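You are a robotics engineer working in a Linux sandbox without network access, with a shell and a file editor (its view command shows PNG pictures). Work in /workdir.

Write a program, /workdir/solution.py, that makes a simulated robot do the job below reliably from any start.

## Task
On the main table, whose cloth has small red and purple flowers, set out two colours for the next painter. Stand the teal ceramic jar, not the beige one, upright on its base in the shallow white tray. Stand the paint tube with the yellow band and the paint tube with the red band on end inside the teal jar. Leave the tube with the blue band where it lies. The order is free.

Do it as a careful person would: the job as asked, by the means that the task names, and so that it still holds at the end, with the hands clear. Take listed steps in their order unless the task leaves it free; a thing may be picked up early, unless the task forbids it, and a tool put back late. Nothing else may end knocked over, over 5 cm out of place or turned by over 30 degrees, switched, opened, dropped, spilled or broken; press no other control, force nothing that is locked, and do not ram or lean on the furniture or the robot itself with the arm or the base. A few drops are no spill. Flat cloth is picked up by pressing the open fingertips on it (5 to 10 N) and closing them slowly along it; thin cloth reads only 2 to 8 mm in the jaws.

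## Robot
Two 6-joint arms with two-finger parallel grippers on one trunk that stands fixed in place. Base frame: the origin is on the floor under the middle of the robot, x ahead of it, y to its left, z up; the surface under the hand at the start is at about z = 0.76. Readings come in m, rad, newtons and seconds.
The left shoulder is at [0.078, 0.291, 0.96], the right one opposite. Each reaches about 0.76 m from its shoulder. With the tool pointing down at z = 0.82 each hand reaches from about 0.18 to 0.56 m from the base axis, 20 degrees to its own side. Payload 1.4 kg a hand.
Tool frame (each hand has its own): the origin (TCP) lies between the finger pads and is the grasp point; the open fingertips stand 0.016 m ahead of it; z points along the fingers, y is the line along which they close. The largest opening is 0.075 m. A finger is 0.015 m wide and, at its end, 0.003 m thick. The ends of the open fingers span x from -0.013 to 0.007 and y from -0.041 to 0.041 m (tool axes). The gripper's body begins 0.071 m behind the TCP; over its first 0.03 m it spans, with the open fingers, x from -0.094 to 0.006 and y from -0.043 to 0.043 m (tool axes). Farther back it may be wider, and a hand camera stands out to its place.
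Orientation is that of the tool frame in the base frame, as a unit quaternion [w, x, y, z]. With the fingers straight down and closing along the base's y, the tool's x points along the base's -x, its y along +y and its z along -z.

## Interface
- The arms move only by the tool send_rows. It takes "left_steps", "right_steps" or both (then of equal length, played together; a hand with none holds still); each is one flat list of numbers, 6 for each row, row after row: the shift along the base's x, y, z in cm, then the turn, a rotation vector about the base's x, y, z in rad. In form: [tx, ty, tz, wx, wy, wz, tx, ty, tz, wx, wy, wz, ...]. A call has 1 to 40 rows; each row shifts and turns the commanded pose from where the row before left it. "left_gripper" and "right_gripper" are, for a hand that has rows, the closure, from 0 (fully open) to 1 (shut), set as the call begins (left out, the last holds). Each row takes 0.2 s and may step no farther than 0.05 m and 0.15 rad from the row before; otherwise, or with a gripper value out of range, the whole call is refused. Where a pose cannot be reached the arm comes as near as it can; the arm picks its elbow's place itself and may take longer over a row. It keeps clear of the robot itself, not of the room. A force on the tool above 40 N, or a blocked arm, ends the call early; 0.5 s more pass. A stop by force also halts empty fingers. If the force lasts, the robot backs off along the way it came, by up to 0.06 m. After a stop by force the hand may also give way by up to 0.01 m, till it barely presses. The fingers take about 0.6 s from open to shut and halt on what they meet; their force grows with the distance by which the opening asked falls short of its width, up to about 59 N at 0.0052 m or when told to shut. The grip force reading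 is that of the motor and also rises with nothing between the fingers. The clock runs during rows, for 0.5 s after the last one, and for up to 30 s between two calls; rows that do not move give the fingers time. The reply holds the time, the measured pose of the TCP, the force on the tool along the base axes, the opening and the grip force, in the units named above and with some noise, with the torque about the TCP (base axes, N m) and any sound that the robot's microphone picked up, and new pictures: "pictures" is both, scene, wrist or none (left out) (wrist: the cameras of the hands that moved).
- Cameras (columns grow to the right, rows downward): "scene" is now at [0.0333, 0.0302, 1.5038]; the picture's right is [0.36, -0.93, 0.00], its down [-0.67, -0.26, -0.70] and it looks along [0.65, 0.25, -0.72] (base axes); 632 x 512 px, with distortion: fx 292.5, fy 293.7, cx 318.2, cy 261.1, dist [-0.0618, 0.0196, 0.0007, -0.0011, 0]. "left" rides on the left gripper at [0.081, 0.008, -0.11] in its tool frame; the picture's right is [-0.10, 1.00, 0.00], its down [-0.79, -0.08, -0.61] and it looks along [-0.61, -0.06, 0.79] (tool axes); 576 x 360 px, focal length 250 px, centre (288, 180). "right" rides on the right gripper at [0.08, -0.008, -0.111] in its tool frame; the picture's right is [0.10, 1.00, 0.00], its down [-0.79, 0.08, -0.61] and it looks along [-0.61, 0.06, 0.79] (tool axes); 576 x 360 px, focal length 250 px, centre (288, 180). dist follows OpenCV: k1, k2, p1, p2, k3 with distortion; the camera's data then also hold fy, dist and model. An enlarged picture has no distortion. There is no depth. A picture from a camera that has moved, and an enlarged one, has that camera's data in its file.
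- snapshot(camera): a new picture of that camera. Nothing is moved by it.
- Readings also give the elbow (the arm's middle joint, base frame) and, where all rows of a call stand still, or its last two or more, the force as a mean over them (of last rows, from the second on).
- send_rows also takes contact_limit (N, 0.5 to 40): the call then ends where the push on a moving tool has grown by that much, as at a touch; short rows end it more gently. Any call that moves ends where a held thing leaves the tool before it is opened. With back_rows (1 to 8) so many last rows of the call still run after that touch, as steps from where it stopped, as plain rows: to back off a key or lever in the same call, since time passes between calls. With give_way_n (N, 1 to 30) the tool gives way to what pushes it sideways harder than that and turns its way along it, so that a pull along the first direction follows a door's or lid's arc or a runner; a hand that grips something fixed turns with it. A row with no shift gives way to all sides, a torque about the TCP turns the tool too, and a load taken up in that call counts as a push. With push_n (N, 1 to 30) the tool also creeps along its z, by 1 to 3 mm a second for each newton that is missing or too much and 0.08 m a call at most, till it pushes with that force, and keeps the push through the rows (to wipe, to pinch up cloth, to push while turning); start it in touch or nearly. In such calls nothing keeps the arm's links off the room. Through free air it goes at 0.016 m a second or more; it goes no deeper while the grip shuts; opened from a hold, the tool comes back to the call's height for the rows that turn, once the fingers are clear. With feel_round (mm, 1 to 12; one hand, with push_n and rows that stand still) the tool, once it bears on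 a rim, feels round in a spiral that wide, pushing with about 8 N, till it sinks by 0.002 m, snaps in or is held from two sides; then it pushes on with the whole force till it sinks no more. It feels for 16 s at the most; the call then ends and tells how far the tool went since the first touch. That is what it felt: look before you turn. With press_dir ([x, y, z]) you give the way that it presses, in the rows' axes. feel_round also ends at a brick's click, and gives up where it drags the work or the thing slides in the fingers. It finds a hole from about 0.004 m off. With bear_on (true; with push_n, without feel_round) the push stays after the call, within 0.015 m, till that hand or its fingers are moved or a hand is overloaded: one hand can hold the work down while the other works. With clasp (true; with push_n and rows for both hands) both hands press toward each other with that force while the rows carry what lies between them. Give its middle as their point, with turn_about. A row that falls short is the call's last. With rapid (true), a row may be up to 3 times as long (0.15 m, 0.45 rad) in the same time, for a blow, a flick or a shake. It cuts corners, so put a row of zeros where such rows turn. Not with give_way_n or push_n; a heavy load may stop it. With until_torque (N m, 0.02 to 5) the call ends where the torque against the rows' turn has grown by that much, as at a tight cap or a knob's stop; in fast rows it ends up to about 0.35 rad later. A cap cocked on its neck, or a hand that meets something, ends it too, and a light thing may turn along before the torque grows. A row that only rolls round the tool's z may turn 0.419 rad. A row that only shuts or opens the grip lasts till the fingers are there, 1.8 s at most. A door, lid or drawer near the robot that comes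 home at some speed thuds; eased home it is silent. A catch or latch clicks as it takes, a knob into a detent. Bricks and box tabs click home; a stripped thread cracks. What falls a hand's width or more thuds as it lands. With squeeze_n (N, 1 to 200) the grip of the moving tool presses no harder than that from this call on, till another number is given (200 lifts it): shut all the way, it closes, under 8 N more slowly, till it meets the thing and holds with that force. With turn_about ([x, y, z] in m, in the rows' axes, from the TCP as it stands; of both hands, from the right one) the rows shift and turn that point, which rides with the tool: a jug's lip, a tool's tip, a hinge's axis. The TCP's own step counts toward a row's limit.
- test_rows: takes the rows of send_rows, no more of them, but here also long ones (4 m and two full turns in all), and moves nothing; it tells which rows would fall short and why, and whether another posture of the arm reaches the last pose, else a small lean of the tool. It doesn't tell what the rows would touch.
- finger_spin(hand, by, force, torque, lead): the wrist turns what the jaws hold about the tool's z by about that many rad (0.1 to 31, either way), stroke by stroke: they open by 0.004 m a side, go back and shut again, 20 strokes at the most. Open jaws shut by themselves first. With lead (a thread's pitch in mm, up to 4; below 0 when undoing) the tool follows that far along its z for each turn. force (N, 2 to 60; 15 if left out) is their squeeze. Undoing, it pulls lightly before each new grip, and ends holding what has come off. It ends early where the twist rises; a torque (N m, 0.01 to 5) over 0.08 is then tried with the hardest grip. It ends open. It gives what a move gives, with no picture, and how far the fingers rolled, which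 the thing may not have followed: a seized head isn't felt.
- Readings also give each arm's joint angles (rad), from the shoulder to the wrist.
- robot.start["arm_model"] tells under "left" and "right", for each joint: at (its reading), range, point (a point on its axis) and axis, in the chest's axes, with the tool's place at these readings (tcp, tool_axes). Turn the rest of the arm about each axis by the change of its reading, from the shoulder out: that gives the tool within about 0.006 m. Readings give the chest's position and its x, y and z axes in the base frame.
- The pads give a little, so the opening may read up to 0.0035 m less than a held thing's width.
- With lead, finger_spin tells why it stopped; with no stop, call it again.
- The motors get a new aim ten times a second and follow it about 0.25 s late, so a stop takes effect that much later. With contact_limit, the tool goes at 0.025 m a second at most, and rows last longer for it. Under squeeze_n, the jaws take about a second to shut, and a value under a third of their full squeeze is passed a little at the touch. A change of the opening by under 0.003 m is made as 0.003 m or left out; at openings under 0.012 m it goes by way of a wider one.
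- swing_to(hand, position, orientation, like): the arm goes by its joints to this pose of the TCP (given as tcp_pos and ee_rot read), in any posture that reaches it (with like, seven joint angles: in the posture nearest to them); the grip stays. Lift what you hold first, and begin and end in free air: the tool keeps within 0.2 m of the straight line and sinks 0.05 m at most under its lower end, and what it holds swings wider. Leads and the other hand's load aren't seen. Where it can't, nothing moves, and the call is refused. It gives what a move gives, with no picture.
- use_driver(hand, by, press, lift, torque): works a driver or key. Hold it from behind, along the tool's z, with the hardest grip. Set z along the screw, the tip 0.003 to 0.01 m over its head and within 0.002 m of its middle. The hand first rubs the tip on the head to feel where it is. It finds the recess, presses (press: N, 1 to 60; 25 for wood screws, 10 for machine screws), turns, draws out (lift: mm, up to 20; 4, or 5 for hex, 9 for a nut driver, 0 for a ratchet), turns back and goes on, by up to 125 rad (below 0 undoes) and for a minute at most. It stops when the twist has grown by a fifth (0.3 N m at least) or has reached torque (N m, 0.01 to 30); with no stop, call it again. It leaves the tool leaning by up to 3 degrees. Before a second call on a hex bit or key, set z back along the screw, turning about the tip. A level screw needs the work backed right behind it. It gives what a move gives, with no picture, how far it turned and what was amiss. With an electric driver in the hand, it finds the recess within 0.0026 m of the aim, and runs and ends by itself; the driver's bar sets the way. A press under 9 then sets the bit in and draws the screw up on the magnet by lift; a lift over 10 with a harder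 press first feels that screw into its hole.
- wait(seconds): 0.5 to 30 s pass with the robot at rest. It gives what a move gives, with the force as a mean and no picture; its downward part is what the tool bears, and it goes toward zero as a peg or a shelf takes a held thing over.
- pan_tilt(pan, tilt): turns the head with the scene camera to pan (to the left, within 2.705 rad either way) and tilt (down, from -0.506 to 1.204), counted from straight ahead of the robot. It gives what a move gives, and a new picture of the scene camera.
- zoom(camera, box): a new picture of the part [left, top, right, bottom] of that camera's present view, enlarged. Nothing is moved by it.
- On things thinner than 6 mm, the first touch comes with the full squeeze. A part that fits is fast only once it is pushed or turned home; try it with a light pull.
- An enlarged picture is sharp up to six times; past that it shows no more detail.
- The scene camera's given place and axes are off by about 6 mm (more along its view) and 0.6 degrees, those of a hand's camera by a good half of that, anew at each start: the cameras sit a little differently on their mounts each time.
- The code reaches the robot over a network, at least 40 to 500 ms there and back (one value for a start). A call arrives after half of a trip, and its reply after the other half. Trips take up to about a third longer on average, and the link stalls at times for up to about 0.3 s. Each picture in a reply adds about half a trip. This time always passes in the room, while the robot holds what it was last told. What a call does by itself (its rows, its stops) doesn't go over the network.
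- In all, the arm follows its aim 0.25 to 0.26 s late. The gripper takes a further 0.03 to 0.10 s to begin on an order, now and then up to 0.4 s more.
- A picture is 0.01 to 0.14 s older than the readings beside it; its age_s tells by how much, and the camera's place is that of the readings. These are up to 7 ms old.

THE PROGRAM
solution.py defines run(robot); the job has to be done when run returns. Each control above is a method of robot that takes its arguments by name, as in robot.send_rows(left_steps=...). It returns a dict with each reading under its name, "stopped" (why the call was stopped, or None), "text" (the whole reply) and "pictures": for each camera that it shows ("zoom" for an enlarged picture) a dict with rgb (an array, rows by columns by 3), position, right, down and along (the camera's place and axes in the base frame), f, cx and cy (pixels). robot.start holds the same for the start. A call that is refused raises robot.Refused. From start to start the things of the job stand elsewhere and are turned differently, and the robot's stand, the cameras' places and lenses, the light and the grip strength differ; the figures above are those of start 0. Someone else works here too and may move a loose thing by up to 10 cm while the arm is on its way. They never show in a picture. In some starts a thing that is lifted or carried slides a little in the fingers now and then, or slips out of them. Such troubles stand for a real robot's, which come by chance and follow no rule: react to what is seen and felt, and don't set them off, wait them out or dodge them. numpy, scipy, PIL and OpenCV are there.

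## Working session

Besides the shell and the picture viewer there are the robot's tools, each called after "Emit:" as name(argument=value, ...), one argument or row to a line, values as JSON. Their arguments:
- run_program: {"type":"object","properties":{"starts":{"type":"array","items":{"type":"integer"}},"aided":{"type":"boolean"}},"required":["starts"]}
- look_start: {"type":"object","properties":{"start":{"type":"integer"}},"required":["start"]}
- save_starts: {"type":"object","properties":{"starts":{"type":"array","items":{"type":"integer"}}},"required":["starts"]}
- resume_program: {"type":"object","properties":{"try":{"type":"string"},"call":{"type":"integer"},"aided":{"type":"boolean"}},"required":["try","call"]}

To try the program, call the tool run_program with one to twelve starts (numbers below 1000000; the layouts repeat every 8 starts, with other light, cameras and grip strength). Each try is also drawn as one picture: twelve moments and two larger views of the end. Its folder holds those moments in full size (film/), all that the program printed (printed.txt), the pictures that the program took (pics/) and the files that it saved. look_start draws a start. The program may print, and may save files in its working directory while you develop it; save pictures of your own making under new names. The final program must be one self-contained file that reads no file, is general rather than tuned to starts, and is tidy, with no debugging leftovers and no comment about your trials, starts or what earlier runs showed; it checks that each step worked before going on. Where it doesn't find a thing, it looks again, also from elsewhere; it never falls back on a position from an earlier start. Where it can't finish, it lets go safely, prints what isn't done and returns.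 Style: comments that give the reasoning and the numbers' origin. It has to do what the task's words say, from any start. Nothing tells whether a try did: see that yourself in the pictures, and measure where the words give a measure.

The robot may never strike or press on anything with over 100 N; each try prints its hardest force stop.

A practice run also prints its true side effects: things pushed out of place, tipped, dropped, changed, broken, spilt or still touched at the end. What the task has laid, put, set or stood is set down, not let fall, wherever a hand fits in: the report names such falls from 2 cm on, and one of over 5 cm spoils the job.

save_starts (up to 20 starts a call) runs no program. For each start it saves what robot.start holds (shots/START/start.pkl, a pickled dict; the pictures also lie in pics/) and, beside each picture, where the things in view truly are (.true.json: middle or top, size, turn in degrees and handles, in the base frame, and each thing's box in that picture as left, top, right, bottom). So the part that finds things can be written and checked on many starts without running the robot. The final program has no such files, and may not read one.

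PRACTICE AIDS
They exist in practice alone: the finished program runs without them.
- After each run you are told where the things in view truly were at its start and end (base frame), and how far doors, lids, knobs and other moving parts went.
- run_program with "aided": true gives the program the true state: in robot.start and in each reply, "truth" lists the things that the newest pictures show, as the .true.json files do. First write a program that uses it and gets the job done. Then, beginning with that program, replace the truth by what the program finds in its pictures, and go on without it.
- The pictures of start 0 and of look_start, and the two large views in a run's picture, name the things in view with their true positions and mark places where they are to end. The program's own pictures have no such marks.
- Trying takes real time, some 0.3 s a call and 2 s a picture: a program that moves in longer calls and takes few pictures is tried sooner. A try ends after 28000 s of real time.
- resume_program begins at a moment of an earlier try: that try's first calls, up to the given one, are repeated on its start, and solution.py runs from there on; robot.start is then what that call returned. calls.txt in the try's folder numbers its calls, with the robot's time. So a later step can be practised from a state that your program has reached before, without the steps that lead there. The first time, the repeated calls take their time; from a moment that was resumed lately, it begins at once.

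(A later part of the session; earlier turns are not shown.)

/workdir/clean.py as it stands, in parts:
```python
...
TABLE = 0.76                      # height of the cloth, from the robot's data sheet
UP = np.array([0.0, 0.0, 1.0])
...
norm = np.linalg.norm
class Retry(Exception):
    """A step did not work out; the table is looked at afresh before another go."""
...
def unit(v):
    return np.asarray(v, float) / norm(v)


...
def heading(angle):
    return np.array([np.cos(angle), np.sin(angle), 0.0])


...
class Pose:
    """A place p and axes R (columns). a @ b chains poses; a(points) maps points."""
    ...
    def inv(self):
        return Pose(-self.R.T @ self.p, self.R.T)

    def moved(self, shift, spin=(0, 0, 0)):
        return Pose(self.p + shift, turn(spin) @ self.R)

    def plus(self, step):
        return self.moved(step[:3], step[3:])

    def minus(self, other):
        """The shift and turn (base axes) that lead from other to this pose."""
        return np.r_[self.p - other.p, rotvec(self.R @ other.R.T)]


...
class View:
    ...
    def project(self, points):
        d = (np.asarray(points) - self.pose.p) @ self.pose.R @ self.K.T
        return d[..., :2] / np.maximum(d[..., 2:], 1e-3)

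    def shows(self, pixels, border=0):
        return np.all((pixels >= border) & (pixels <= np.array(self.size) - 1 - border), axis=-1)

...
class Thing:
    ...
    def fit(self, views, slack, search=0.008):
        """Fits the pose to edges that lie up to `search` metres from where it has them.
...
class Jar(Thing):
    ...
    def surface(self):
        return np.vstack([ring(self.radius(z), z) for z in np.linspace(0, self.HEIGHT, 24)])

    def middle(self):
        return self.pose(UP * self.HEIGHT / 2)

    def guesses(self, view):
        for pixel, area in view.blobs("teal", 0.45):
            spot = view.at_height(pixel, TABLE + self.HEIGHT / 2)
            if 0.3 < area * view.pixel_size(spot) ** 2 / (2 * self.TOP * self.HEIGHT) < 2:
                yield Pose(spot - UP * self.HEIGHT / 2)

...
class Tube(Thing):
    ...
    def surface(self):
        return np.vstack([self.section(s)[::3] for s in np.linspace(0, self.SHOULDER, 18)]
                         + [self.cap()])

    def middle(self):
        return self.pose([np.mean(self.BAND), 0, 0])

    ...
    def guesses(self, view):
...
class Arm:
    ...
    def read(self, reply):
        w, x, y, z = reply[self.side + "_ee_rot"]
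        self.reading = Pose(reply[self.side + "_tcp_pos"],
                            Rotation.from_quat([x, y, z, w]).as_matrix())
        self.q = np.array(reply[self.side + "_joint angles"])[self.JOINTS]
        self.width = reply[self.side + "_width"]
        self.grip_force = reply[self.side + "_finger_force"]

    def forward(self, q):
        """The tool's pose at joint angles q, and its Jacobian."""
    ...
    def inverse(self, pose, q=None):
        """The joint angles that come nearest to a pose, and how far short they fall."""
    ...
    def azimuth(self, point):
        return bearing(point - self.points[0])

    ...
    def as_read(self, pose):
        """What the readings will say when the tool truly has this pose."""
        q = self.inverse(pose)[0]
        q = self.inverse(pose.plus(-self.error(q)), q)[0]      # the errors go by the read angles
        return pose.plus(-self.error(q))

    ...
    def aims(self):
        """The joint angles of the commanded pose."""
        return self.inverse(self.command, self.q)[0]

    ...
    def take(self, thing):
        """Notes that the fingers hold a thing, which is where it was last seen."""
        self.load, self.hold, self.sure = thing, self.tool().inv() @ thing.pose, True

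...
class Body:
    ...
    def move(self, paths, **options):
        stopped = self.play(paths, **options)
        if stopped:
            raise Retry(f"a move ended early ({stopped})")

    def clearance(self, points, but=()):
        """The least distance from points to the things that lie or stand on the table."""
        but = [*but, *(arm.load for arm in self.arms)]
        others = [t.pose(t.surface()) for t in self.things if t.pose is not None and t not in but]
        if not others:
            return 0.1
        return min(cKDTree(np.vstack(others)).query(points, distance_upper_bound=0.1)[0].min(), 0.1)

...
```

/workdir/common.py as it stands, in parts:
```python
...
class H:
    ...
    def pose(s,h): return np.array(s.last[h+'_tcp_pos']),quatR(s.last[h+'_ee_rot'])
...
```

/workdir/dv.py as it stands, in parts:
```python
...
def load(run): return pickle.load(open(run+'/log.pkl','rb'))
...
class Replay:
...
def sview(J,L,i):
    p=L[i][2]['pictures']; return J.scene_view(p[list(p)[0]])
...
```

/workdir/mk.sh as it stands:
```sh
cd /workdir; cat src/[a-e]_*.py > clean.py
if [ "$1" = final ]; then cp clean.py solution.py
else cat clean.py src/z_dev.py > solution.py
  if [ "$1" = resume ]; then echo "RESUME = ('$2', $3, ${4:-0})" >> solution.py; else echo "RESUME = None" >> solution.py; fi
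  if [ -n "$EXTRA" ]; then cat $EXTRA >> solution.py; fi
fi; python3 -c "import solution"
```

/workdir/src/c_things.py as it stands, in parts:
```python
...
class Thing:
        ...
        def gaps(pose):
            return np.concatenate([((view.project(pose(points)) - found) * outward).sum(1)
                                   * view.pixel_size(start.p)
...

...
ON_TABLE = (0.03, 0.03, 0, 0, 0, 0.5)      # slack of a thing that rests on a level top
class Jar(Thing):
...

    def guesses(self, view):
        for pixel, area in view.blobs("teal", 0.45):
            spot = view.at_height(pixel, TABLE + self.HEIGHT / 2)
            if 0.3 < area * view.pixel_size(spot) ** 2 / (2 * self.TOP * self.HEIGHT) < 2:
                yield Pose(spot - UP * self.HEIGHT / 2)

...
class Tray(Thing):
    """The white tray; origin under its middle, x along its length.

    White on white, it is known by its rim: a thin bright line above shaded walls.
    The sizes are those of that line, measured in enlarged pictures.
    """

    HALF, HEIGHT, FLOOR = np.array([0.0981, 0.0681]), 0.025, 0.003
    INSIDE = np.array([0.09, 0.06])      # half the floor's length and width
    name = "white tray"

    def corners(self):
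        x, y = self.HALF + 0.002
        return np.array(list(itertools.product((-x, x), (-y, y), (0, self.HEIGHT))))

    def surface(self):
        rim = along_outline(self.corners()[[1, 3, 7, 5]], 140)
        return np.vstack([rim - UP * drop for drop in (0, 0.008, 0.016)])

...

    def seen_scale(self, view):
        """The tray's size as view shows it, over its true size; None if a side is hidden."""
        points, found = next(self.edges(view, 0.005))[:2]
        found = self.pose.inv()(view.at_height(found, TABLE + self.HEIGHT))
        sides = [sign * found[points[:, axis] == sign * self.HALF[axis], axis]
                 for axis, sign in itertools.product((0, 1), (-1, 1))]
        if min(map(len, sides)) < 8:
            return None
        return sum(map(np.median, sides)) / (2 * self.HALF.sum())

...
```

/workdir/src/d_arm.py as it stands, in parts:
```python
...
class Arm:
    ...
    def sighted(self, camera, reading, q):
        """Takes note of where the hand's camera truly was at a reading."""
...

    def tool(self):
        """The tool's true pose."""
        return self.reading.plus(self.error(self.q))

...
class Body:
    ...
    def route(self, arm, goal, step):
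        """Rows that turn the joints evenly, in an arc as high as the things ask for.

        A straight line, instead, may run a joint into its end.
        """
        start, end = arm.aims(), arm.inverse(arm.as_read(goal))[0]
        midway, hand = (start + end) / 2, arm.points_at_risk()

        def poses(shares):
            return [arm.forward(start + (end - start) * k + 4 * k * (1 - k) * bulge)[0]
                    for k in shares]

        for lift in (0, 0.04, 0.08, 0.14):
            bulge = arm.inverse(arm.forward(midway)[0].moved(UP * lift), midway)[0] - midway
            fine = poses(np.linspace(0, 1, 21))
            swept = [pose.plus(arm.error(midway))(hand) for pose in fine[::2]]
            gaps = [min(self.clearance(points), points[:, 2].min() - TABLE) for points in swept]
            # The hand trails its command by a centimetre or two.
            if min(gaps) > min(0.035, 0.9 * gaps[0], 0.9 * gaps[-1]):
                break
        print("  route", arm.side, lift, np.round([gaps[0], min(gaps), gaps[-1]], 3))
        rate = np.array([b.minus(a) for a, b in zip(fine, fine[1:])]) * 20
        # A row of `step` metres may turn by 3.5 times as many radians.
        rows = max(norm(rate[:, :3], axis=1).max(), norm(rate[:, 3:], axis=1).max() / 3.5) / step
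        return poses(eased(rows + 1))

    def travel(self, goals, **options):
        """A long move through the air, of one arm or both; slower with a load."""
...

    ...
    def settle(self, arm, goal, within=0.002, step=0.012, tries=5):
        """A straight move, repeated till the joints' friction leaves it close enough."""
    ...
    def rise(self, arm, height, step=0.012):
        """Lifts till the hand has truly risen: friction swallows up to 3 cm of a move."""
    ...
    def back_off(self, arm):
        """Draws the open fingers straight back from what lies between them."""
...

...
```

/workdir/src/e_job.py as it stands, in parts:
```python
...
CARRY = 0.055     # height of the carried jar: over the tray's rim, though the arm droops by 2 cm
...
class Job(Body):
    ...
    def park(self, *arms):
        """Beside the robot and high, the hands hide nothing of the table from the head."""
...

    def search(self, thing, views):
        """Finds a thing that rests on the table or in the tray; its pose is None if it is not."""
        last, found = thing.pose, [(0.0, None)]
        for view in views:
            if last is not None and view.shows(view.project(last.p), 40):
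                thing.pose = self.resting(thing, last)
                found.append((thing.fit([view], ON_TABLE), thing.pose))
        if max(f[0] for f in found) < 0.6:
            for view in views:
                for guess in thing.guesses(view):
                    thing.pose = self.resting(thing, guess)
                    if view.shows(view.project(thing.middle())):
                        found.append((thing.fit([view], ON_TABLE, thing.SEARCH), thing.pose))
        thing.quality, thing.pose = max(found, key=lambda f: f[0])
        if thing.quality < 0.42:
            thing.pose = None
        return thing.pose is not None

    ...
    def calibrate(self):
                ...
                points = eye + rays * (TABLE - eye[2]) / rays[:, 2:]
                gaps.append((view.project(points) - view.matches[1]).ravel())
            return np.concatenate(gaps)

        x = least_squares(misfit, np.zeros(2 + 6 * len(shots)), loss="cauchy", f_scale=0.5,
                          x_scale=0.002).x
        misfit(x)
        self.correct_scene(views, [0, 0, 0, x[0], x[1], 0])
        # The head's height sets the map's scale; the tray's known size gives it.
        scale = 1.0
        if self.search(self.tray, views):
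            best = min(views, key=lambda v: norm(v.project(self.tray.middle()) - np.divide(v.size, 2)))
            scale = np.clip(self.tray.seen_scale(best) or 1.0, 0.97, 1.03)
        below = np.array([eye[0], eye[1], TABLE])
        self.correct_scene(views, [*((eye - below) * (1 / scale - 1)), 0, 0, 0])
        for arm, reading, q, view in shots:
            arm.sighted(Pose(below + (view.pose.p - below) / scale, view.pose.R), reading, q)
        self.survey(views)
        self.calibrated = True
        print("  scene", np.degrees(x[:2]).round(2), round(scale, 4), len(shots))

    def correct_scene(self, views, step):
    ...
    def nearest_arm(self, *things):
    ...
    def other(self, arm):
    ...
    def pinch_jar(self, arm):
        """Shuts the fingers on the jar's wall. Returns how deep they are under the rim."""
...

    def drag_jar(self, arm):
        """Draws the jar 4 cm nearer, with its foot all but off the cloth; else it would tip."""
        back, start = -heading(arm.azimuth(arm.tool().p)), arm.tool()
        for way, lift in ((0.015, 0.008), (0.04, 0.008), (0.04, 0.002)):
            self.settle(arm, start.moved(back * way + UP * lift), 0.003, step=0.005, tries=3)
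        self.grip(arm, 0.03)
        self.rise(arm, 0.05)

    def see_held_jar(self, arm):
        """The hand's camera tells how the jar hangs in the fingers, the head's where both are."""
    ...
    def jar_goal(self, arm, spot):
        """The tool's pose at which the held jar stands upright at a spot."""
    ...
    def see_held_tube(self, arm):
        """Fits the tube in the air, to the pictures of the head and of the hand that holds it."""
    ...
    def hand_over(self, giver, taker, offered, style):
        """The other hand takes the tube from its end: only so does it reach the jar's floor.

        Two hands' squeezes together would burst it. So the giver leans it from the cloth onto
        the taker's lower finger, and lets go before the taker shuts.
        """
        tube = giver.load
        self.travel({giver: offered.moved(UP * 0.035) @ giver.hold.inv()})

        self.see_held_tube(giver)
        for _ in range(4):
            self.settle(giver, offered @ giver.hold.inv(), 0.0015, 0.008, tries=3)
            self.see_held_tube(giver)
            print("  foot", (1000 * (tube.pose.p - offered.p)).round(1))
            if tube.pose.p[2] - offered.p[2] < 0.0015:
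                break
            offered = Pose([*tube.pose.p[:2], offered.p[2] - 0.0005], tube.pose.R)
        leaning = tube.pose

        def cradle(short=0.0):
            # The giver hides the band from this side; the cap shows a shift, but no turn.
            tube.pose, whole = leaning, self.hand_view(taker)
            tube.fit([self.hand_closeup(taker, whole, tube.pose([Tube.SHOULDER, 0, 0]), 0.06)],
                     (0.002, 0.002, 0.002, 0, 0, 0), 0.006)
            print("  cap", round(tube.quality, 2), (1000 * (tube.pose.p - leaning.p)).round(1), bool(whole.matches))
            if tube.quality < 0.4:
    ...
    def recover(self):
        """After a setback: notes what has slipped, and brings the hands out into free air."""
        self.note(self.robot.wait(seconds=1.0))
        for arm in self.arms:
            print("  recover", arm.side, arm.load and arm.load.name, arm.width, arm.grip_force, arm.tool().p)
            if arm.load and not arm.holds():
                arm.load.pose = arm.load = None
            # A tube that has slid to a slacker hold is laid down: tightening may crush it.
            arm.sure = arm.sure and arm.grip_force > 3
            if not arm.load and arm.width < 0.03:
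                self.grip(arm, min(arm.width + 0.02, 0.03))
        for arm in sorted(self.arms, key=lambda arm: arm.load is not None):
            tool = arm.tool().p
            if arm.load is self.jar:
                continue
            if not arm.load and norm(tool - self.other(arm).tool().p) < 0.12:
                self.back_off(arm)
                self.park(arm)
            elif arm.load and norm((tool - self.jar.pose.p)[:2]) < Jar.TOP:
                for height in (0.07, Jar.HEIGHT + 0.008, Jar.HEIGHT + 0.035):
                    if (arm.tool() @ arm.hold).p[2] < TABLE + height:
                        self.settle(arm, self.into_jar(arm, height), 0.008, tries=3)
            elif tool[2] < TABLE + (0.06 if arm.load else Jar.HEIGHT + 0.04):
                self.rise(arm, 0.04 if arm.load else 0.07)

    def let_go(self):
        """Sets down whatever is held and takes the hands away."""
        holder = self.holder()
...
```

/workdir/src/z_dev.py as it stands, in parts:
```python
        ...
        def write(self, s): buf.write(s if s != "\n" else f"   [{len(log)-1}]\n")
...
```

View /workdir/m.png

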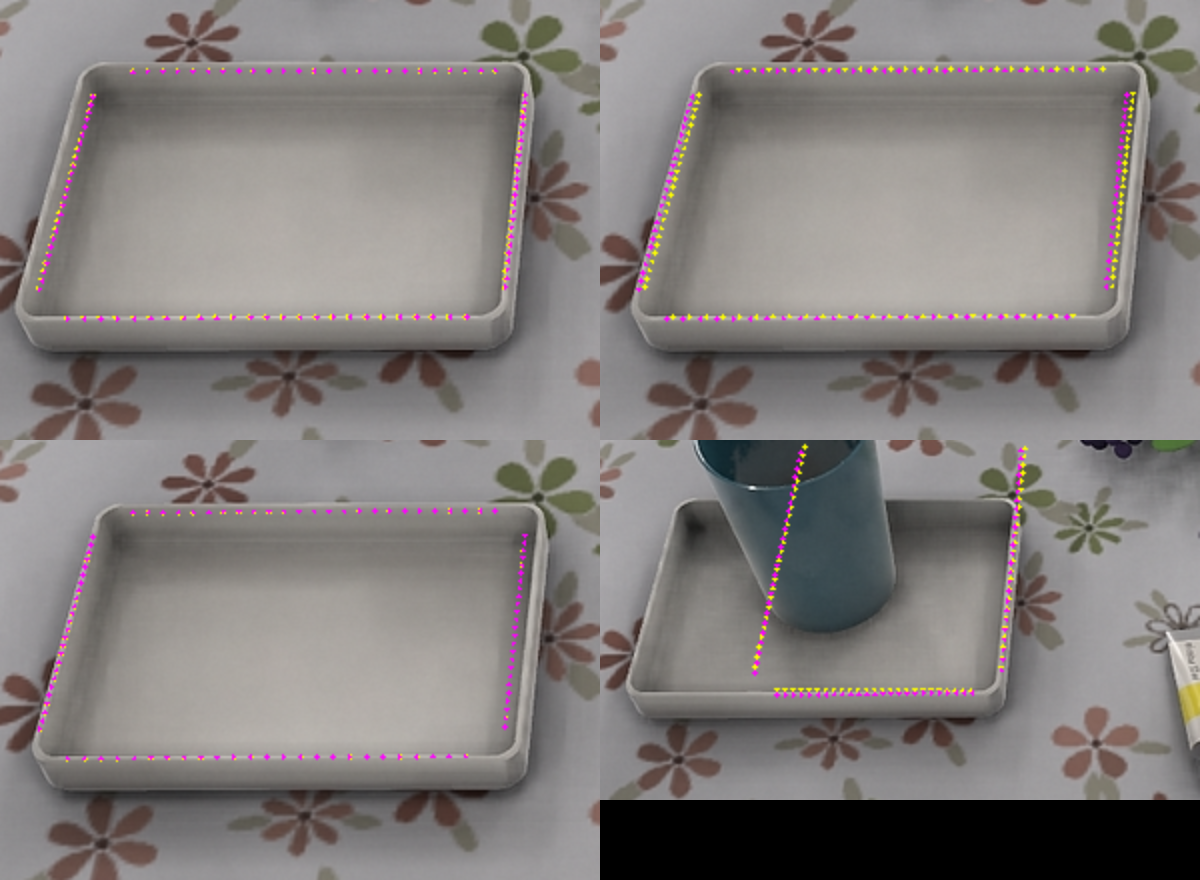

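```bash
cd /workdir && cat > t53.py <<'E'
from dv import *
import glob,re
for d in sorted(glob.glob('runs/07[789]*')+glob.glob('runs/084*')):
    L=load(d); J=Job(Replay(L))
    views=[sview(J,L,i) for i in range(1,10) if L[i][0]=='zoom'][:4]
    old=re.search(r'scene \[.*\] (\S+)',open(d+'/out.txt').read()).group(1)
    t=J.tray; out=[]
    for search in (0.008,0.012,0.016):
        found=[]
        for v in views:
            for g in t.guesses(v):
                t.pose=g
                if v.shows(v.project(t.middle())):
                    found.append((t.fit([v],(0.03,0.03,0.02,0,0,0.5),search),t.pose))
        found.sort(key=lambda f:-f[0]); q,p=found[0]; e=views[0].pose.p[2]
        out.append(f"{q:.2f} {(e-TABLE-0.025)/(e-p.p[2]-0.025):.4f} n={sum(f[0]>q-0.1 for f in found)}")
    print(d[5:],old,' | '.join(out)); del L
E
python3 t53.py; grep -l "left the tool" runs/0[678]*/out.txt | wc -l; for f in runs/0[678]*/out.txt; do grep -A2 "Setback.*left the tool" $f | grep "recover.*teal" | sed "s|^|$(basename $(dirname $f)) |"; done
```

```text
077_start17 1.0075 0.99 1.0050 n=3 | 0.95 1.0051 n=6 | 0.99 1.0050 n=3
077_start18 1.0015 0.93 1.0074 n=6 | 0.93 1.0075 n=6 | 0.93 1.0076 n=6
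077_start19 1.0045 0.97 1.0059 n=3 | 0.97 1.0063 n=3 | 0.97 1.0052 n=3
077_start20 1.0105 0.95 1.0193 n=2 | 0.95 1.0193 n=2 | 0.95 1.0191 n=2
077_start21 1.0075 0.88 1.0144 n=4 | 0.91 1.0147 n=3 | 0.87 1.0144 n=4
077_start22 1.012 0.99 1.0081 n=3 | 0.99 1.0081 n=3 | 0.99 1.0083 n=3
078_start23 1.0 0.98 0.9991 n=3 | 0.98 0.9991 n=3 | 0.98 0.9990 n=3
078_start24 0.9925 0.97 0.9940 n=3 | 0.97 0.9940 n=3 | 0.97 0.9939 n=3
078_start25 0.9857 0.84 0.9817 n=2 | 0.83 0.9816 n=2 | 0.84 0.9818 n=2
078_start26 1.0015 0.87 1.0046 n=6 | 0.86 1.0044 n=6 | 0.87 1.0045 n=6
078_start27 1.006 0.99 1.0121 n=6 | 0.99 1.0124 n=6 | 0.99 1.0123 n=6
078_start28 1.0143 0.91 1.0161 n=5 | 0.91 1.0163 n=3 | 0.91 1.0167 n=5
078_start29 1.006 0.90 1.0142 n=5 | 0.90 1.0145 n=5 | 0.90 1.0141 n=5
078_start30 0.9925 0.95 1.0061 n=3 | 0.95 1.0059 n=3 | 0.94 1.0063 n=3
079_start31 1.003 0.97 1.0050 n=3 | 0.97 1.0049 n=3 | 0.97 1.0049 n=3
079_start32 1.0045 0.92 1.0081 n=6 | 0.92 1.0081 n=4 | 0.93 1.0081 n=4
079_start33 1.015 0.99 1.0112 n=5 | 0.98 1.0115 n=5 | 0.96 1.0112 n=5
079_start34 0.9895 0.98 0.9920 n=6 | 0.98 0.9918 n=6 | 0.98 0.9920 n=6
079_start35 1.0226 0.95 1.0252 n=2 | 0.95 1.0251 n=2 | 0.95 1.0252 n=2
079_start36 1.003 0.89 0.9999 n=2 | 0.90 1.0000 n=2 | 0.90 1.0000 n=2
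079_start37 0.9925 0.91 0.9972 n=6 | 0.91 0.9971 n=6 | 0.91 0.9974 n=5
079_start38 1.0075 1.00 1.0067 n=6 | 1.00 1.0069 n=6 | 1.00 1.0067 n=6
084_start39 0.9865 0.92 0.9803 n=4 | 0.89 0.9806 n=4 | 0.88 0.9802 n=4
084_start40 1.0105 0.88 1.0116 n=3 | 0.87 1.0120 n=4 | 0.89 1.0120 n=4
084_start41 1.0045 0.92 1.0045 n=5 | 0.91 1.0047 n=4 | 0.92 1.0047 n=5
084_start42 1.0075 0.93 1.0249 n=2 | 0.93 1.0248 n=2 | 0.93 1.0260 n=2
084_start43 0.9925 0.89 0.9963 n=5 | 0.89 0.9961 n=5 | 0.89 0.9961 n=5
084_start44 0.9977 0.95 0.9967 n=3 | 0.95 0.9968 n=3 | 0.93 0.9971 n=3
084_start45 1.0 0.96 1.0364 n=1 | 0.95 1.0363 n=1 | 0.95 1.0363 n=1
084_start46 1.0196 0.97 1.0269 n=5 | 0.96 1.0271 n=5 | 0.97 1.0271 n=5
084_start47 1.006 0.92 0.9991 n=2 | 0.94 0.9993 n=2 | 0.92 0.9992 n=2
084_start48 1.006 0.92 1.0085 n=3 | 0.92 1.0085 n=3 | 0.92 1.0083 n=3
7
074_start13   recover left teal jar 0.0 [0.7783 0.3063 0.9977]   [129]
077_start20   recover left teal jar 0.0 35.7 [0.7696 0.1961 0.9968]   [56]
084_start47   recover left teal jar 0.0 38.0 [0.763  0.1929 1.0055]   [34]
084_start47   recover left teal jar 0.0 30.6 [0.6594 0.201  0.9976]   [56]
```

```bash
cd /workdir && for d in runs/07[3-9]*start* runs/084*; do [ -f $d/out.txt ] || continue; echo -n "$(basename $d) "; awk '/^  tilt/{t=$2;dp=$5} /^  width/{printf "| t%s d%s F%s ",t,dp,$3} /^  held/{gsub(/[][]/," "); printf "dz%s ",$5} /^  head/{gsub(/[][]/," "); printf "z%.0f ",($11-0.76)*1000} /recover.*teal/{printf "SLIP(%s) ",$5}' $d/out.txt; echo; done | cut -c1-200
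```

```text
074_start13 | t75 d0.0072 F51.0 SLIP(0.0024) | t75 d0.0072 F51.1 SLIP(0.0) | t71 d0.0119 F51.1 dz-0. z56 dz-0. z69 
075_start13 | t76 d0.0051 F51.6 | t68 d0.0145 F51.2 dz-1. z55 dz0. z64 
076_start13 | t77 d0.0042 F34.4 | t77 d0.0047 F36.9 
077_start17 | t68 d0.0145 F52.9 dz-1. z55 dz-0. z68 
077_start18 | t75 d0.0086 F54.7 | t71 d0.0119 F54.9 | t63 d0.0193 F55.1 dz-2. z62 dz0. z63 
077_start19 | t68 d0.0145 F59.0 dz-1. z61 dz-2. z61 
077_start20 | t71 d0.0119 F39.6 | t68 d0.0145 F52.5 SLIP(0.0) | t66 d0.0158 F52.0 dz-2. z57 dz-0. z64 
077_start21 | t66 d0.0158 F51.1 dz-2. z58 dz-1. z68 
077_start22 | t68 d0.0145 F58.1 dz0. z58 dz-0. z65 
078_start23 | t68 d0.0145 F50.0 dz-3. z63 dz-0. z59 
078_start24 | t50 d0.03 F58.8 dz-1. z71 dz0. z62 
078_start25 | t68 d0.0145 F53.2 dz-3. z55 dz-0. z63 
078_start26 | t75 d0.0079 F54.5 | t65 d0.0173 F55.9 dz-2. z60 dz-0. z66 
078_start27 | t69 d0.0132 F58.7 dz-6. z59 dz0. z60 
078_start28 | t66 d0.0158 F51.4 dz1. z59 dz-0. z64 
078_start29 | t66 d0.0158 F51.2 dz0. z57 dz-0. z66 
078_start30 | t63 d0.0193 F58.3 dz-1. z64 dz-0. z64 
079_start31 | t66 d0.0158 F49.6 dz-2. z65 dz-0. z66 
079_start32 | t66 d0.0158 F59.1 dz-2. z53 dz-0. z65 
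079_start33 | t71 d0.0119 F52.8 | t63 d0.0189 F53.5 dz-2. z62 dz-0. z61 
079_start34 | t72 d0.0108 F55.1 | t62 d0.0198 F55.3 dz-2. z68 dz0. z66 
079_start35 | t66 d0.0158 F58.8 dz-1. z61 dz0. z67 
079_start36 | t66 d0.0158 F52.6 dz1. z62 dz-1. z64 
079_start37 | t66 d0.0158 F50.7 dz-1. z58 dz0. z68 
079_start38 | t68 d0.0145 F58.6 dz1. z60 dz0. z65 
084_start39 | t55 d0.0267 F50.3 dz-0. z68 dz0. z59 
084_start40 | t66 d0.0158 F59.1 SLIP(0.0067) dz-1. z29 SLIP(0.0067) dz-1. z27 dz1. z58 
084_start41 | t62 d0.0202 F53.0 dz-2. z60 dz-0. z63 
084_start42 | t75 d0.0086 F55.2 | t64 d0.0181 F55.9 dz0. z65 dz0. z63 
084_start43 | t68 d0.0145 F58.4 dz-1. z61 dz-0. z65 
084_start44 | t68 d0.0145 F52.3 dz-1. z56 dz0. z66 
084_start45 | t66 d0.0158 F50.7 dz-2. z72 dz-0. z74 | t40 d0.0298 F50.7 dz-0. z83 dz0. z72 dz-0. z72 dz-0. z65 | t40 d0.0298 F51.3 dz-1. z75 dz0. z60 dz-0. z61 dz-0. z60 | t40 d0.0298 F50.7 dz-1. z80 
084_start46 | t52 d0.0297 F58.2 dz-1. z61 dz0. z64 
084_start47 | t66 d0.0158 F50.1 SLIP(0.0) | t63 d0.0193 F49.8 dz-2. z62 SLIP(0.0) 
084_start48 | t66 d0.0158 F59.3 dz-1. z58 dz-0. z64 
```

```bash
cd /workdir && for d in runs/07[3-9]*start* runs/084*; do [ -f $d/out.txt ] || continue; grep -h "in air" $d/out.txt | tr -d '[]' | awk -v n=$(basename $d) '{s=sqrt($5*$5+$6*$6+$7*$7); r=sqrt($8*$8+$9*$9+$10*$10); if (s>9||r>13) print n, $0}'; grep -h "Setback" $d/out.txt | cut -c1-110 | sed "s|^|$(basename $d) |" | grep -v "out of reach"; done | cut -c1-150
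```

```text
074_start13 Setback: the jar is not where it was   [25]
074_start13 Setback: the jar is not where it was   [33]
074_start13 Setback: the jar is not where it was   [41]
074_start13 Setback: the jar is not where it was   [49]
074_start13 Setback: the jar is not where it was   [57]
074_start13 Setback: the jar is not where it was   [65]
074_start13 Setback: the jar is not where it was   [73]
074_start13 Setback: a move ended early (stopped in row 5 (left hand): the arm was blocked; the commanded pose is now the 
074_start13 Setback: the jar is not where it was   [107]
074_start13 Setback: a move ended early (stopped in row 7 (left hand): the held thing left the tool; the commanded pose is
075_start13 Setback: the jar is not where it was   [25]
075_start13 Setback: a move ended early (stopped in row 6 (left hand): the arm was blocked (hand on something outside); th
075_start13 Setback: the jar is not where it was   [79]
076_start13 Setback: the fingers missed the jar's wall   [44]
076_start13 Setback: the fingers missed the jar's wall   [62]
077_start18 Setback: the yellow tube is not as it should be in the fingers   [142]
077_start20 Setback: the fingers missed the jar's wall   [33]
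077_start20 Setback: a move ended early (stopped in row 8 (left hand): the held thing left the tool; the commanded pose is
077_start20 Setback: a move ended early (stopped in row 10 (right hand): the held thing left the tool; the commanded pose 
077_start20 Setback: the hand does not get to its place   [168]
077_start20 Setback: the hand does not get to its place   [210]
077_start20 Setback: the hand does not get to its place   [254]
077_start20 Setback: a move ended early (stopped in row 11 (left hand): the held thing left the tool; the commanded pose i
077_start20 Setback: a move ended early (stopped in row 14 (right hand): the held thing left the tool; the commanded pose 
077_start20 Setback: the red tube has shifted in the fingers   [429]
078_start24   in air 0.86 2  6.2 -5.4  4.6 -5.6 -2.2 -0.1 True 0.022 4.8 0.3   236
078_start24   in air 0.39 4   2.9   3.3 -26.8 13.3  3.6 -2.3 True 0.0261 0.1 2.5   297
078_start24 Setback: the jar is not where it was   [25]
078_start24 Setback: the jar is not where it was   [248]
078_start24 Setback: the red tube is not as it should be in the fingers   [297]
078_start30 Setback: the jar is not where it was   [26]
079_start36   in air 0.86 2  6.8 -7.   3.6 -6.  -2.  -1.7 True 0.0222 4.4 0.0   128
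084_start39 Setback: the jar is not where it was   [25]
084_start40 Setback: a move ended early (stopped in row 4 (left hand): the arm was blocked; the commanded pose is now the 
084_start40 Setback: a move ended early (stopped in row 5 (left hand): the arm was blocked; the commanded pose is now the 
084_start41 Setback: the jar is not where it was   [25]
084_start41 Setback: the red tube is not as it should be in the fingers   [238]
084_start45   in air 0.85 2  0.8 -0.3  9.8 -14.   -2.1   1.2 True 0.0278 5.4 0.7   253
084_start45 Setback: a move ended early (stopped in row 26 (left hand): the force on the tool passed its limit at 50 N (th
084_start45 Setback: a move ended early (stopped in row 24 (left hand): the force on the tool passed its limit at 40 N (th
084_start45 Setback: a move ended early (stopped in row 2 (right hand): the held thing left the tool; the commanded pose i
084_start46 Setback: the jar is not where it was   [25]
084_start47 Setback: a move ended early (stopped in row 5 (left hand): the held thing left the tool; the commanded pose is
084_start47 Setback: a move ended early (stopped in row 11 (left hand): the held thing left the tool; the commanded pose i
084_start47 Setback: the jar is not where it was   [64]
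084_start47 Setback: the jar is not where it was   [74]
084_start47 Setback: the jar is not where it was   [82]
084_start47 Setback: the jar is not where it was   [92]
084_start47 Setback: the jar is not where it was   [102]
```

```bash
cd /workdir && for d in runs/07[7-9]*start* runs/084*; do awk '/offer/{printf "| "; on=1} /cap /{on=0} /^  foot/&&on{gsub(/[][]/," "); printf "%s ",$4}' $d/out.txt; done; echo; for d in runs/07[7-9]*start* runs/084*; do grep -h survey $d/out.txt | tail -n +2 | grep -o "tea [^;]*" | awk '{printf "%s ", $NF}'; echo -n "| "; done; echo; grep -h "route" runs/07[7-9]*/out.txt runs/084*/out.txt | tr -d '[]' | awk '{print $5}' | sort -n | head -20 | tr '\n' ' '
```

```text
| -0.1 | 0.6 | | 0.1 | 0.7 | -0.1 | 1.8 1. | 1.8 1.1 | | 0.5 | 0.7 | 1.2 | 0.3 | 0.1 | 0.6 | 1.4 | 2.1 1.2 | 0.3 | 3.7 1.4 | | 1. | 0.1 | 2.2 1.2 | 0.2 | 4.9 1.3 | 1.9 0.6 | 1.6 1.5 | 0.9 | 1.3 | 2. 1. | 4.9 1.3 | 0.1 | 1.2 | 1.1 | 1.1 | 1.2 | 4.5 1.2 | -0.6 | 0.5 | 0.9 | 3.1 1.1 | 0.2 | 1.1 | 2. 1.3 | 1.6 1.4 | 0.2 | 1.7 0.8 | 0.5 | 1. | 1.2 | 1. | 2.9 0.5 | 0.7 | 1.2 | | 0.6 | 1.5 1. | 2.2 1.7 2.1 2.7 | 0.2 | 2.6 2.5 2.1 2.5 | 3.3 0.7 | 0.8 | 5.3 6.1 7. 7.6 | 6. 7.8 9.7 9.9 | -0.2 | 4.8 0.9 | 1.9 0.7 | 2.1 0.9 
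0.81 0.80 0.65 0.65 0.64 0.65 | 0.76 0.75 0.74 0.66 0.61 0.61 0.62 0.64 | 0.79 0.80 0.62 0.66 0.66 | 0.80 0.79 0.80 0.80 0.66 0.68 0.65 0.64 0.65 0.68 0.68 0.62 0.65 0.68 | 0.83 0.82 0.70 0.69 0.67 | 0.82 0.82 0.68 0.67 0.66 | 0.82 0.81 0.65 0.65 0.68 | 0.80 0.79 0.75 0.65 0.69 0.64 0.64 0.66 | 0.79 0.81 0.66 0.66 0.71 0.67 | 0.81 0.82 0.74 0.66 0.62 0.66 | 0.75 0.77 0.68 0.68 0.70 | 0.82 0.80 0.63 0.61 0.65 | 0.77 0.78 0.67 0.70 0.67 | 0.80 0.77 0.75 0.66 0.64 0.68 | 0.80 0.79 0.67 0.70 0.63 | 0.81 0.81 0.68 0.68 0.69 | 0.80 0.80 0.77 0.70 0.70 0.73 0.65 | 0.77 0.77 0.65 0.65 0.63 0.65 | 0.81 0.82 0.64 0.66 0.66 | 0.77 0.74 0.62 0.66 0.69 | 0.82 0.81 0.64 0.62 0.66 | 0.76 0.76 0.68 0.67 0.65 | 0.79 0.78 0.75 0.65 0.64 0.66 | 0.82 0.82 0.63 0.60 0.62 | 0.80 0.80 0.77 0.68 0.68 0.66 0.66 0.67 | 0.74 0.75 0.69 0.63 0.66 0.65 | 0.77 0.75 0.65 0.65 0.63 | 0.80 0.77 0.67 0.63 0.67 | 0.56 0.56 0.67 0.60 0.62 0.66 | 0.80 0.82 0.80 0.66 0.65 0.65 | 0.82 0.82 0.77 0.45 0.49 0.51 0.50 0.52 | 0.77 0.77 0.66 0.67 0.68 | 
-0.107 -0.09 0.004 0.018 0.022 0.023 0.024 0.028 0.028 0.03 0.03 0.03 0.03 0.03 0.031 0.032 0.032 0.032 0.033 0.033 
```

```bash
cd /workdir && rm -rf src_bak4 && cp -r src src_bak4 && python3 - <<'E'
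import re
def sub(path, old, new):
    s=open(path).read(); assert s.count(old)==1,(path,old[:60],s.count(old)); open(path,'w').write(s.replace(old,new))
J='src/e_job.py'; T='src/c_things.py'; A='src/d_arm.py'
s=open(T).read(); a=s.index('    def seen_scale'); b=s.index('    def guesses',a); open(T,'w').write(s[:a]+s[b:])
sub(J,'def search(self, thing, views):','def search(self, thing, views, slack=ON_TABLE):')
sub(J,'found.append((thing.fit([view], ON_TABLE), thing.pose))','found.append((thing.fit([view], slack), thing.pose))')
sub(J,'found.append((thing.fit([view], ON_TABLE, thing.SEARCH), thing.pose))','found.append((thing.fit([view], slack, thing.SEARCH), thing.pose))')
sub(J,'''        # The head's height sets the map's scale; the tray's known size gives it.
        scale = 1.0
        if self.search(self.tray, views):
            best = min(views, key=lambda v: norm(v.project(self.tray.middle()) - np.divide(v.size, 2)))
            scale = np.clip(self.tray.seen_scale(best) or 1.0, 0.97, 1.03)
        below = np.array([eye[0], eye[1], TABLE])
        self.correct_scene(views, [*((eye - below) * (1 / scale - 1)), 0, 0, 0])
        for arm, reading, q, view in shots:
            arm.sighted(Pose(below + (view.pose.p - below) / scale, view.pose.R), reading, q)
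''','''        # The head's height sets the map's scale. The tray's size is known, so a fit that is
        # free to lift it does that by as much as the head is lower than it is said to be.
        self.tray.pose = None
        seen = self.search(self.tray, views, (0.03, 0.03, 0.02, 0, 0, 0.5))
        lower = self.tray.pose.p[2] - TABLE if seen else 0.0
        self.correct_scene(views, [0, 0, -lower, 0, 0, 0])
        below, scale = np.array([*eye[:2], TABLE]), 1 - lower / (eye[2] - TABLE)
        for arm, reading, q, view in shots:
            arm.sighted(Pose(below + (view.pose.p - below) * scale, view.pose.R), reading, q)
''')
sub(T,'''    INSIDE = np.array([0.09, 0.06])      # half the floor's length and width
''','''    INSIDE = np.array([0.09, 0.06])      # half the floor's length and width
    SEARCH = 0.012
''')
sub(A,'''        print("  route", arm.side, lift, np.round([gaps[0], min(gaps), gaps[-1]], 3))
''','''        print("  route", arm.side, lift, np.round([gaps[0], min(gaps), gaps[-1]], 3))
        if min(gaps[1:]) < 0:
            raise Retry("the hand's way would run into the table")
''')
sub(J,'''        self.travel({giver: offered.moved(UP * 0.035) @ giver.hold.inv()})

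        self.see_held_tube(giver)
        for _ in range(4):
            self.settle(giver, offered @ giver.hold.inv(), 0.0015, 0.008, tries=3)
            self.see_held_tube(giver)
            print("  foot", (1000 * (tube.pose.p - offered.p)).round(1))
            if tube.pose.p[2] - offered.p[2] < 0.0015:
                break
''','''        self.travel({giver: offered.moved(UP * 0.035) @ giver.hold.inv()})
        self.see_held_tube(giver)
        for _ in range(4):
            before = tube.pose.p[2]
            self.settle(giver, offered @ giver.hold.inv(), 0.0015, 0.008, tries=3)
            self.see_held_tube(giver)
            print("  foot", (1000 * (tube.pose.p - offered.p)).round(1))
            # A foot that sinks no more is on the cloth, whatever its height seems to be.
            if tube.pose.p[2] < offered.p[2] + 0.0015 or tube.pose.p[2] > before - 0.0003:
                break
''')
sub(J,'''            if not arm.load and norm(tool - self.other(arm).tool().p) < 0.12:
                self.back_off(arm)
                self.park(arm)
''','''            if not arm.load and norm(tool - self.other(arm).tool().p) < 0.12:
                self.back_off(arm)
''')
sub(J,'''                self.rise(arm, 0.04 if arm.load else 0.07)
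''','''                self.rise(arm, 0.04 if arm.load else 0.07)
            if not arm.load:
                self.park(arm)
''')
E
grep -n "CARRY" src/*.py; sed -n '/def move_jar/,/the tubes/p' src/e_job.py | head -5
```

```text
src/e_job.py:3:CARRY = 0.055     # height of the carried jar: over the tray's rim, though the arm droops by 2 cm
src/e_job.py:273:        self.rise(arm, TABLE + CARRY - self.jar.pose.p[2])
src/e_job.py:274:        self.settle(arm, self.jar_goal(arm, [*spot[:2], TABLE + CARRY]), 0.008, 0.015, tries=3)
src/e_job.py:304:        self.rise(arm, CARRY)
    def move_jar(self):
        arm = self.nearest_arm(self.jar, self.tray)
        # The jar's weight levers it out of a shallow hold, such as a stretched arm has to take.
        if self.pinch_jar(arm) < 0.012:
            return self.drag_jar(arm)
```

```bash
cd /workdir && python3 - <<'E'
def sub(path, old, new):
    s=open(path).read(); assert s.count(old)==1,(path,old[:60],s.count(old)); open(path,'w').write(s.replace(old,new))
J='src/e_job.py'
sub(J,'''    def drag_jar(self, arm):
        """Draws the jar 4 cm nearer, with its foot all but off the cloth; else it would tip."""
        back, start = -heading(arm.azimuth(arm.tool().p)), arm.tool()
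        for way, lift in ((0.015, 0.008), (0.04, 0.008), (0.04, 0.002)):
            self.settle(arm, start.moved(back * way + UP * lift), 0.003, step=0.005, tries=3)
''','''    def drag_jar(self, arm, way):
        """Draws the jar along, with its foot just off the cloth; on the cloth it would tip."""
        start = arm.tool()
        for shift, lift in ((0.015 * unit(way), 0.008), (way, 0.008), (way, 0.002)):
            self.settle(arm, start.moved(shift + UP * lift), 0.003, step=0.005, tries=3)
''')
sub(J,'''        arm = self.nearest_arm(self.jar, self.tray)
        # The jar's weight levers it out of a shallow hold, such as a stretched arm has to take.
        if self.pinch_jar(arm) < 0.012:
            return self.drag_jar(arm)
        arm.take(self.jar)
        self.jar_home = self.jar.pose.p
''','''        jar, arm = self.jar, self.nearest_arm(self.jar, self.tray)
        # The jar's weight levers at the shallow hold that a stretched arm has to take. So a far
        # jar is first drawn nearer, as far as the cloth is free, and then taken anew.
        if self.pinch_jar(arm) < 0.025:
            for way in np.outer((0.06, 0.04, 0.02), -heading(arm.azimuth(jar.pose.p))):
                if self.clearance(jar.pose(jar.surface()) + way, [jar]) > 0.02:
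                    return self.drag_jar(arm, way)
        arm.take(jar)
        self.jar_home = jar.pose.p
''')
E
cat x_stop.py; cat > x_droop.py <<'E'

def carry_jar(self, arm, spot):
    self.see_held_jar(arm)
    self.rise(arm, TABLE + CARRY - self.jar.pose.p[2])
    goal = self.jar_goal(arm, [*spot[:2], TABLE + CARRY])
    lead = arm.aims() - arm.q
    change = arm.as_read(goal).minus(arm.reading)
    start, q = arm.forward(arm.q)[0], arm.q
    z=[(arm.tool() @ arm.hold).p]
    for k in range(8):
        path=[]
        for share in (k+0.5,k+1):
            q = arm.inverse(start.plus(change * share/8), q)[0]
            path.append(arm.forward(q + lead)[0])
        self.move({arm:path}); z.append((arm.tool() @ arm.hold).p)
    print("profile", [(int(1000*p[0]),int(1000*(p[2]-TABLE))) for p in z])
    self.settle(arm, goal, 0.008, 0.015, tries=3)
Job.carry_jar = carry_jar
E
cat x_stop.py >> x_droop.py; EXTRA=x_droop.py bash mk.sh
```

```text
_mj = Job.move_jar
def _move_jar(self):
    _mj(self)
    if self.in_tray(self.jar.pose.p): raise SystemError("stop")
Job.move_jar = _move_jar
```

Emit:
run_program(
  starts=[45,47,40,20],
)

```text
start 45: the program ran to its end; ended at 156 s after 78 calls; force stops 0; side effects: none; picture: runs/085_start45/film.png
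truly, at the start (base frame, m): brush jar middle [0.78, 0.21, 0.825], turned 90.0 degrees; white paint tray top [0.58, 0.21, 0.763], turned 90.0 degrees; lemon yellow paint tube middle [0.518, 0.0, 0.771], turned -174.0 degrees; brush jar top [0.78, 0.21, 0.764], turned 90.0 degrees; cadmium red paint tube middle [0.518, -0.05, 0.771], turned 178.0 degrees; ultramarine paint tube middle [0.518, -0.099, 0.771], turned 170.0 degrees; drawing pencil middle [0.52, -0.29, 0.764], turned 110.0 degrees; paint tray middle [0.58, 0.21, 0.772], turned 90.0 degrees
truly, at the end (base frame, m): brush jar middle [0.582, 0.211, 0.829], turned 93.0 degrees; white paint tray top [0.58, 0.21, 0.763], turned 90.0 degrees; lemon yellow paint tube middle [0.518, 0.0, 0.771], turned -174.0 degrees; brush jar top [0.582, 0.211, 0.768], turned 93.0 degrees; cadmium red paint tube middle [0.518, -0.05, 0.771], turned 178.0 degrees; paint tray middle [0.58, 0.21, 0.772], turned 90.0 degrees; silk flower sprig middle [0.72, 0.0, 0.78], turned 100.0 degrees; brush jar middle [0.926, 0.185, 0.825], turned 90.0 degrees; paper sign middle [0.54, -0.59, 0.76], its own corners [[0.658, -0.451, 0.76], [0.449, -0.433, 0.76], [0.423, -0.729, 0.76], [0.632, -0.747, 0.76]], 100% lying open; ultramarine paint tube middle [0.518, -0.099, 0.771], turned 170.0 degrees; drawing pencil middle [0.52, -0.29, 0.764], turned 110.0 degrees
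profile [(688, 63), (673, 64), (660, 65), (645, 65), (629, 64), (613, 64), (599, 63), (585, 63), (568, 62)]   [68]
SystemError('stop')   [78]

start 47: the program ran to its end; ended at 468 s after 197 calls; force stops 0; side effects: brush jar tipped; picture: runs/085_start47/film.png
truly, at the start (base frame, m): brush jar middle [0.78, 0.16, 0.825], turned 90.0 degrees; white paint tray top [0.58, 0.16, 0.763], turned 90.0 degrees; lemon yellow paint tube middle [0.518, -0.05, 0.771], turned -174.0 degrees; brush jar top [0.78, 0.16, 0.764], turned 90.0 degrees; cadmium red paint tube middle [0.518, -0.1, 0.771], turned 178.0 degrees; paint tray middle [0.58, 0.16, 0.772], turned 90.0 degrees; ultramarine paint tube middle [0.518, -0.15, 0.771], turned 170.0 degrees; drawing pencil middle [0.52, -0.34, 0.764], turned 110.0 degrees
truly, at the end (base frame, m): brush jar middle [0.737, 0.212, 0.801], turned 79.0 degrees; white paint tray top [0.58, 0.16, 0.763], turned 90.0 degrees; lemon yellow paint tube middle [0.518, -0.05, 0.771], turned -174.0 degrees; cadmium red paint tube middle [0.518, -0.1, 0.771], turned 178.0 degrees; drawing pencil middle [0.52, -0.34, 0.764], turned 110.0 degrees; paper sign middle [0.54, -0.64, 0.76], its own corners [[0.658, -0.501, 0.76], [0.448, -0.483, 0.76], [0.422, -0.779, 0.76], [0.632, -0.797, 0.76]], 100% lying open
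Setback: the jar is not where it was   [25]
Setback: the jar is out of reach   [43]
Setback: the jar is out of reach   [61]
Setback: the jar is out of reach   [80]
Setback: the jar is out of reach   [98]
Setback: the teal jar is not to be seen   [120]
Setback: the teal jar is not to be seen   [139]
Setback: the teal jar is not to be seen   [158]
Setback: the teal jar is not to be seen   [177]
Setback: the teal jar is not to be seen   [196]
Not done: the teal jar is not in the tray; the yellow tube is not in the jar; the red tube is not in the jar   [197]

start 40: the program ran to its end; ended at 152 s after 90 calls; force stops 0; side effects: none; picture: runs/085_start40/film.png
truly, at the start (base frame, m): brush jar middle [0.78, 0.16, 0.825], turned 90.0 degrees; white paint tray top [0.58, 0.16, 0.763], turned 90.0 degrees; lemon yellow paint tube middle [0.518, -0.05, 0.771], turned -174.0 degrees; cadmium red paint tube middle [0.518, -0.1, 0.771], turned 178.0 degrees; paint tray middle [0.58, 0.16, 0.772], turned 90.0 degrees; ultramarine paint tube middle [0.518, -0.15, 0.771], turned 170.0 degrees; drawing pencil middle [0.52, -0.34, 0.764], turned 110.0 degrees
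truly, at the end (base frame, m): brush jar middle [0.585, 0.16, 0.829], turned 86.0 degrees; white paint tray top [0.58, 0.16, 0.763], turned 90.0 degrees; lemon yellow paint tube middle [0.518, -0.05, 0.771], turned -174.0 degrees; brush jar top [0.585, 0.16, 0.768], turned 86.0 degrees; cadmium red paint tube middle [0.518, -0.1, 0.771], turned 178.0 degrees; paint tray middle [0.58, 0.16, 0.772], turned 90.0 degrees; silk flower sprig middle [0.72, -0.05, 0.78], turned 100.0 degrees; brush jar middle [0.926, 0.135, 0.825], turned 90.0 degrees; drawing pencil middle [0.52, -0.34, 0.764], turned 110.0 degrees; ultramarine paint tube middle [0.518, -0.15, 0.771], turned 170.0 degrees; paper sign middle [0.54, -0.64, 0.76], its own corners [[0.658, -0.501, 0.76], [0.448, -0.483, 0.76], [0.422, -0.779, 0.76], [0.632, -0.797, 0.76]], 100% lying open
profile [(699, 63), (684, 66), (668, 66), (653, 67), (636, 66), (620, 65), (604, 66), (589, 65), (573, 63)]   [80]
SystemError('stop')   [90]

start 20: the program ran to its end; ended at 215 s after 104 calls; force stops 0; side effects: none; picture: runs/085_start20/film.png
truly, at the start (base frame, m): brush jar middle [0.78, 0.16, 0.825], turned 90.0 degrees; white paint tray top [0.58, 0.16, 0.763], turned 90.0 degrees; lemon yellow paint tube middle [0.518, -0.05, 0.771], turned -174.0 degrees; brush jar top [0.78, 0.16, 0.764], turned 90.0 degrees; cadmium red paint tube middle [0.518, -0.1, 0.771], turned 178.0 degrees; ultramarine paint tube middle [0.518, -0.149, 0.771], turned 170.0 degrees; paint tray middle [0.58, 0.16, 0.772], turned 90.0 degrees; drawing pencil middle [0.52, -0.34, 0.764], turned 110.0 degrees; silk flower sprig middle [0.72, -0.05, 0.78], turned 100.0 degrees
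truly, at the end (base frame, m): brush jar middle [0.585, 0.16, 0.829], turned 133.0 degrees; white paint tray top [0.58, 0.16, 0.763], turned 90.0 degrees; lemon yellow paint tube middle [0.518, -0.05, 0.771], turned -174.0 degrees; brush jar top [0.585, 0.16, 0.768], turned 133.0 degrees; cadmium red paint tube middle [0.518, -0.1, 0.771], turned 178.0 degrees; paint tray middle [0.58, 0.16, 0.772], turned 90.0 degrees; silk flower sprig middle [0.72, -0.05, 0.78], turned 100.0 degrees; brush jar middle [0.926, 0.135, 0.825], turned 90.0 degrees; drawing pencil middle [0.52, -0.34, 0.764], turned 110.0 degrees; ultramarine paint tube middle [0.518, -0.149, 0.771], turned 170.0 degrees; paper sign middle [0.54, -0.64, 0.76], its own corners [[0.658, -0.501, 0.76], [0.449, -0.483, 0.76], [0.423, -0.779, 0.76], [0.632, -0.797, 0.76]], 100% lying open
profile [(700, 65), (685, 67), (671, 65), (658, 65), (642, 64), (626, 64), (610, 62), (593, 62), (576, 61)]   [95]
SystemError('stop')   [104]
```

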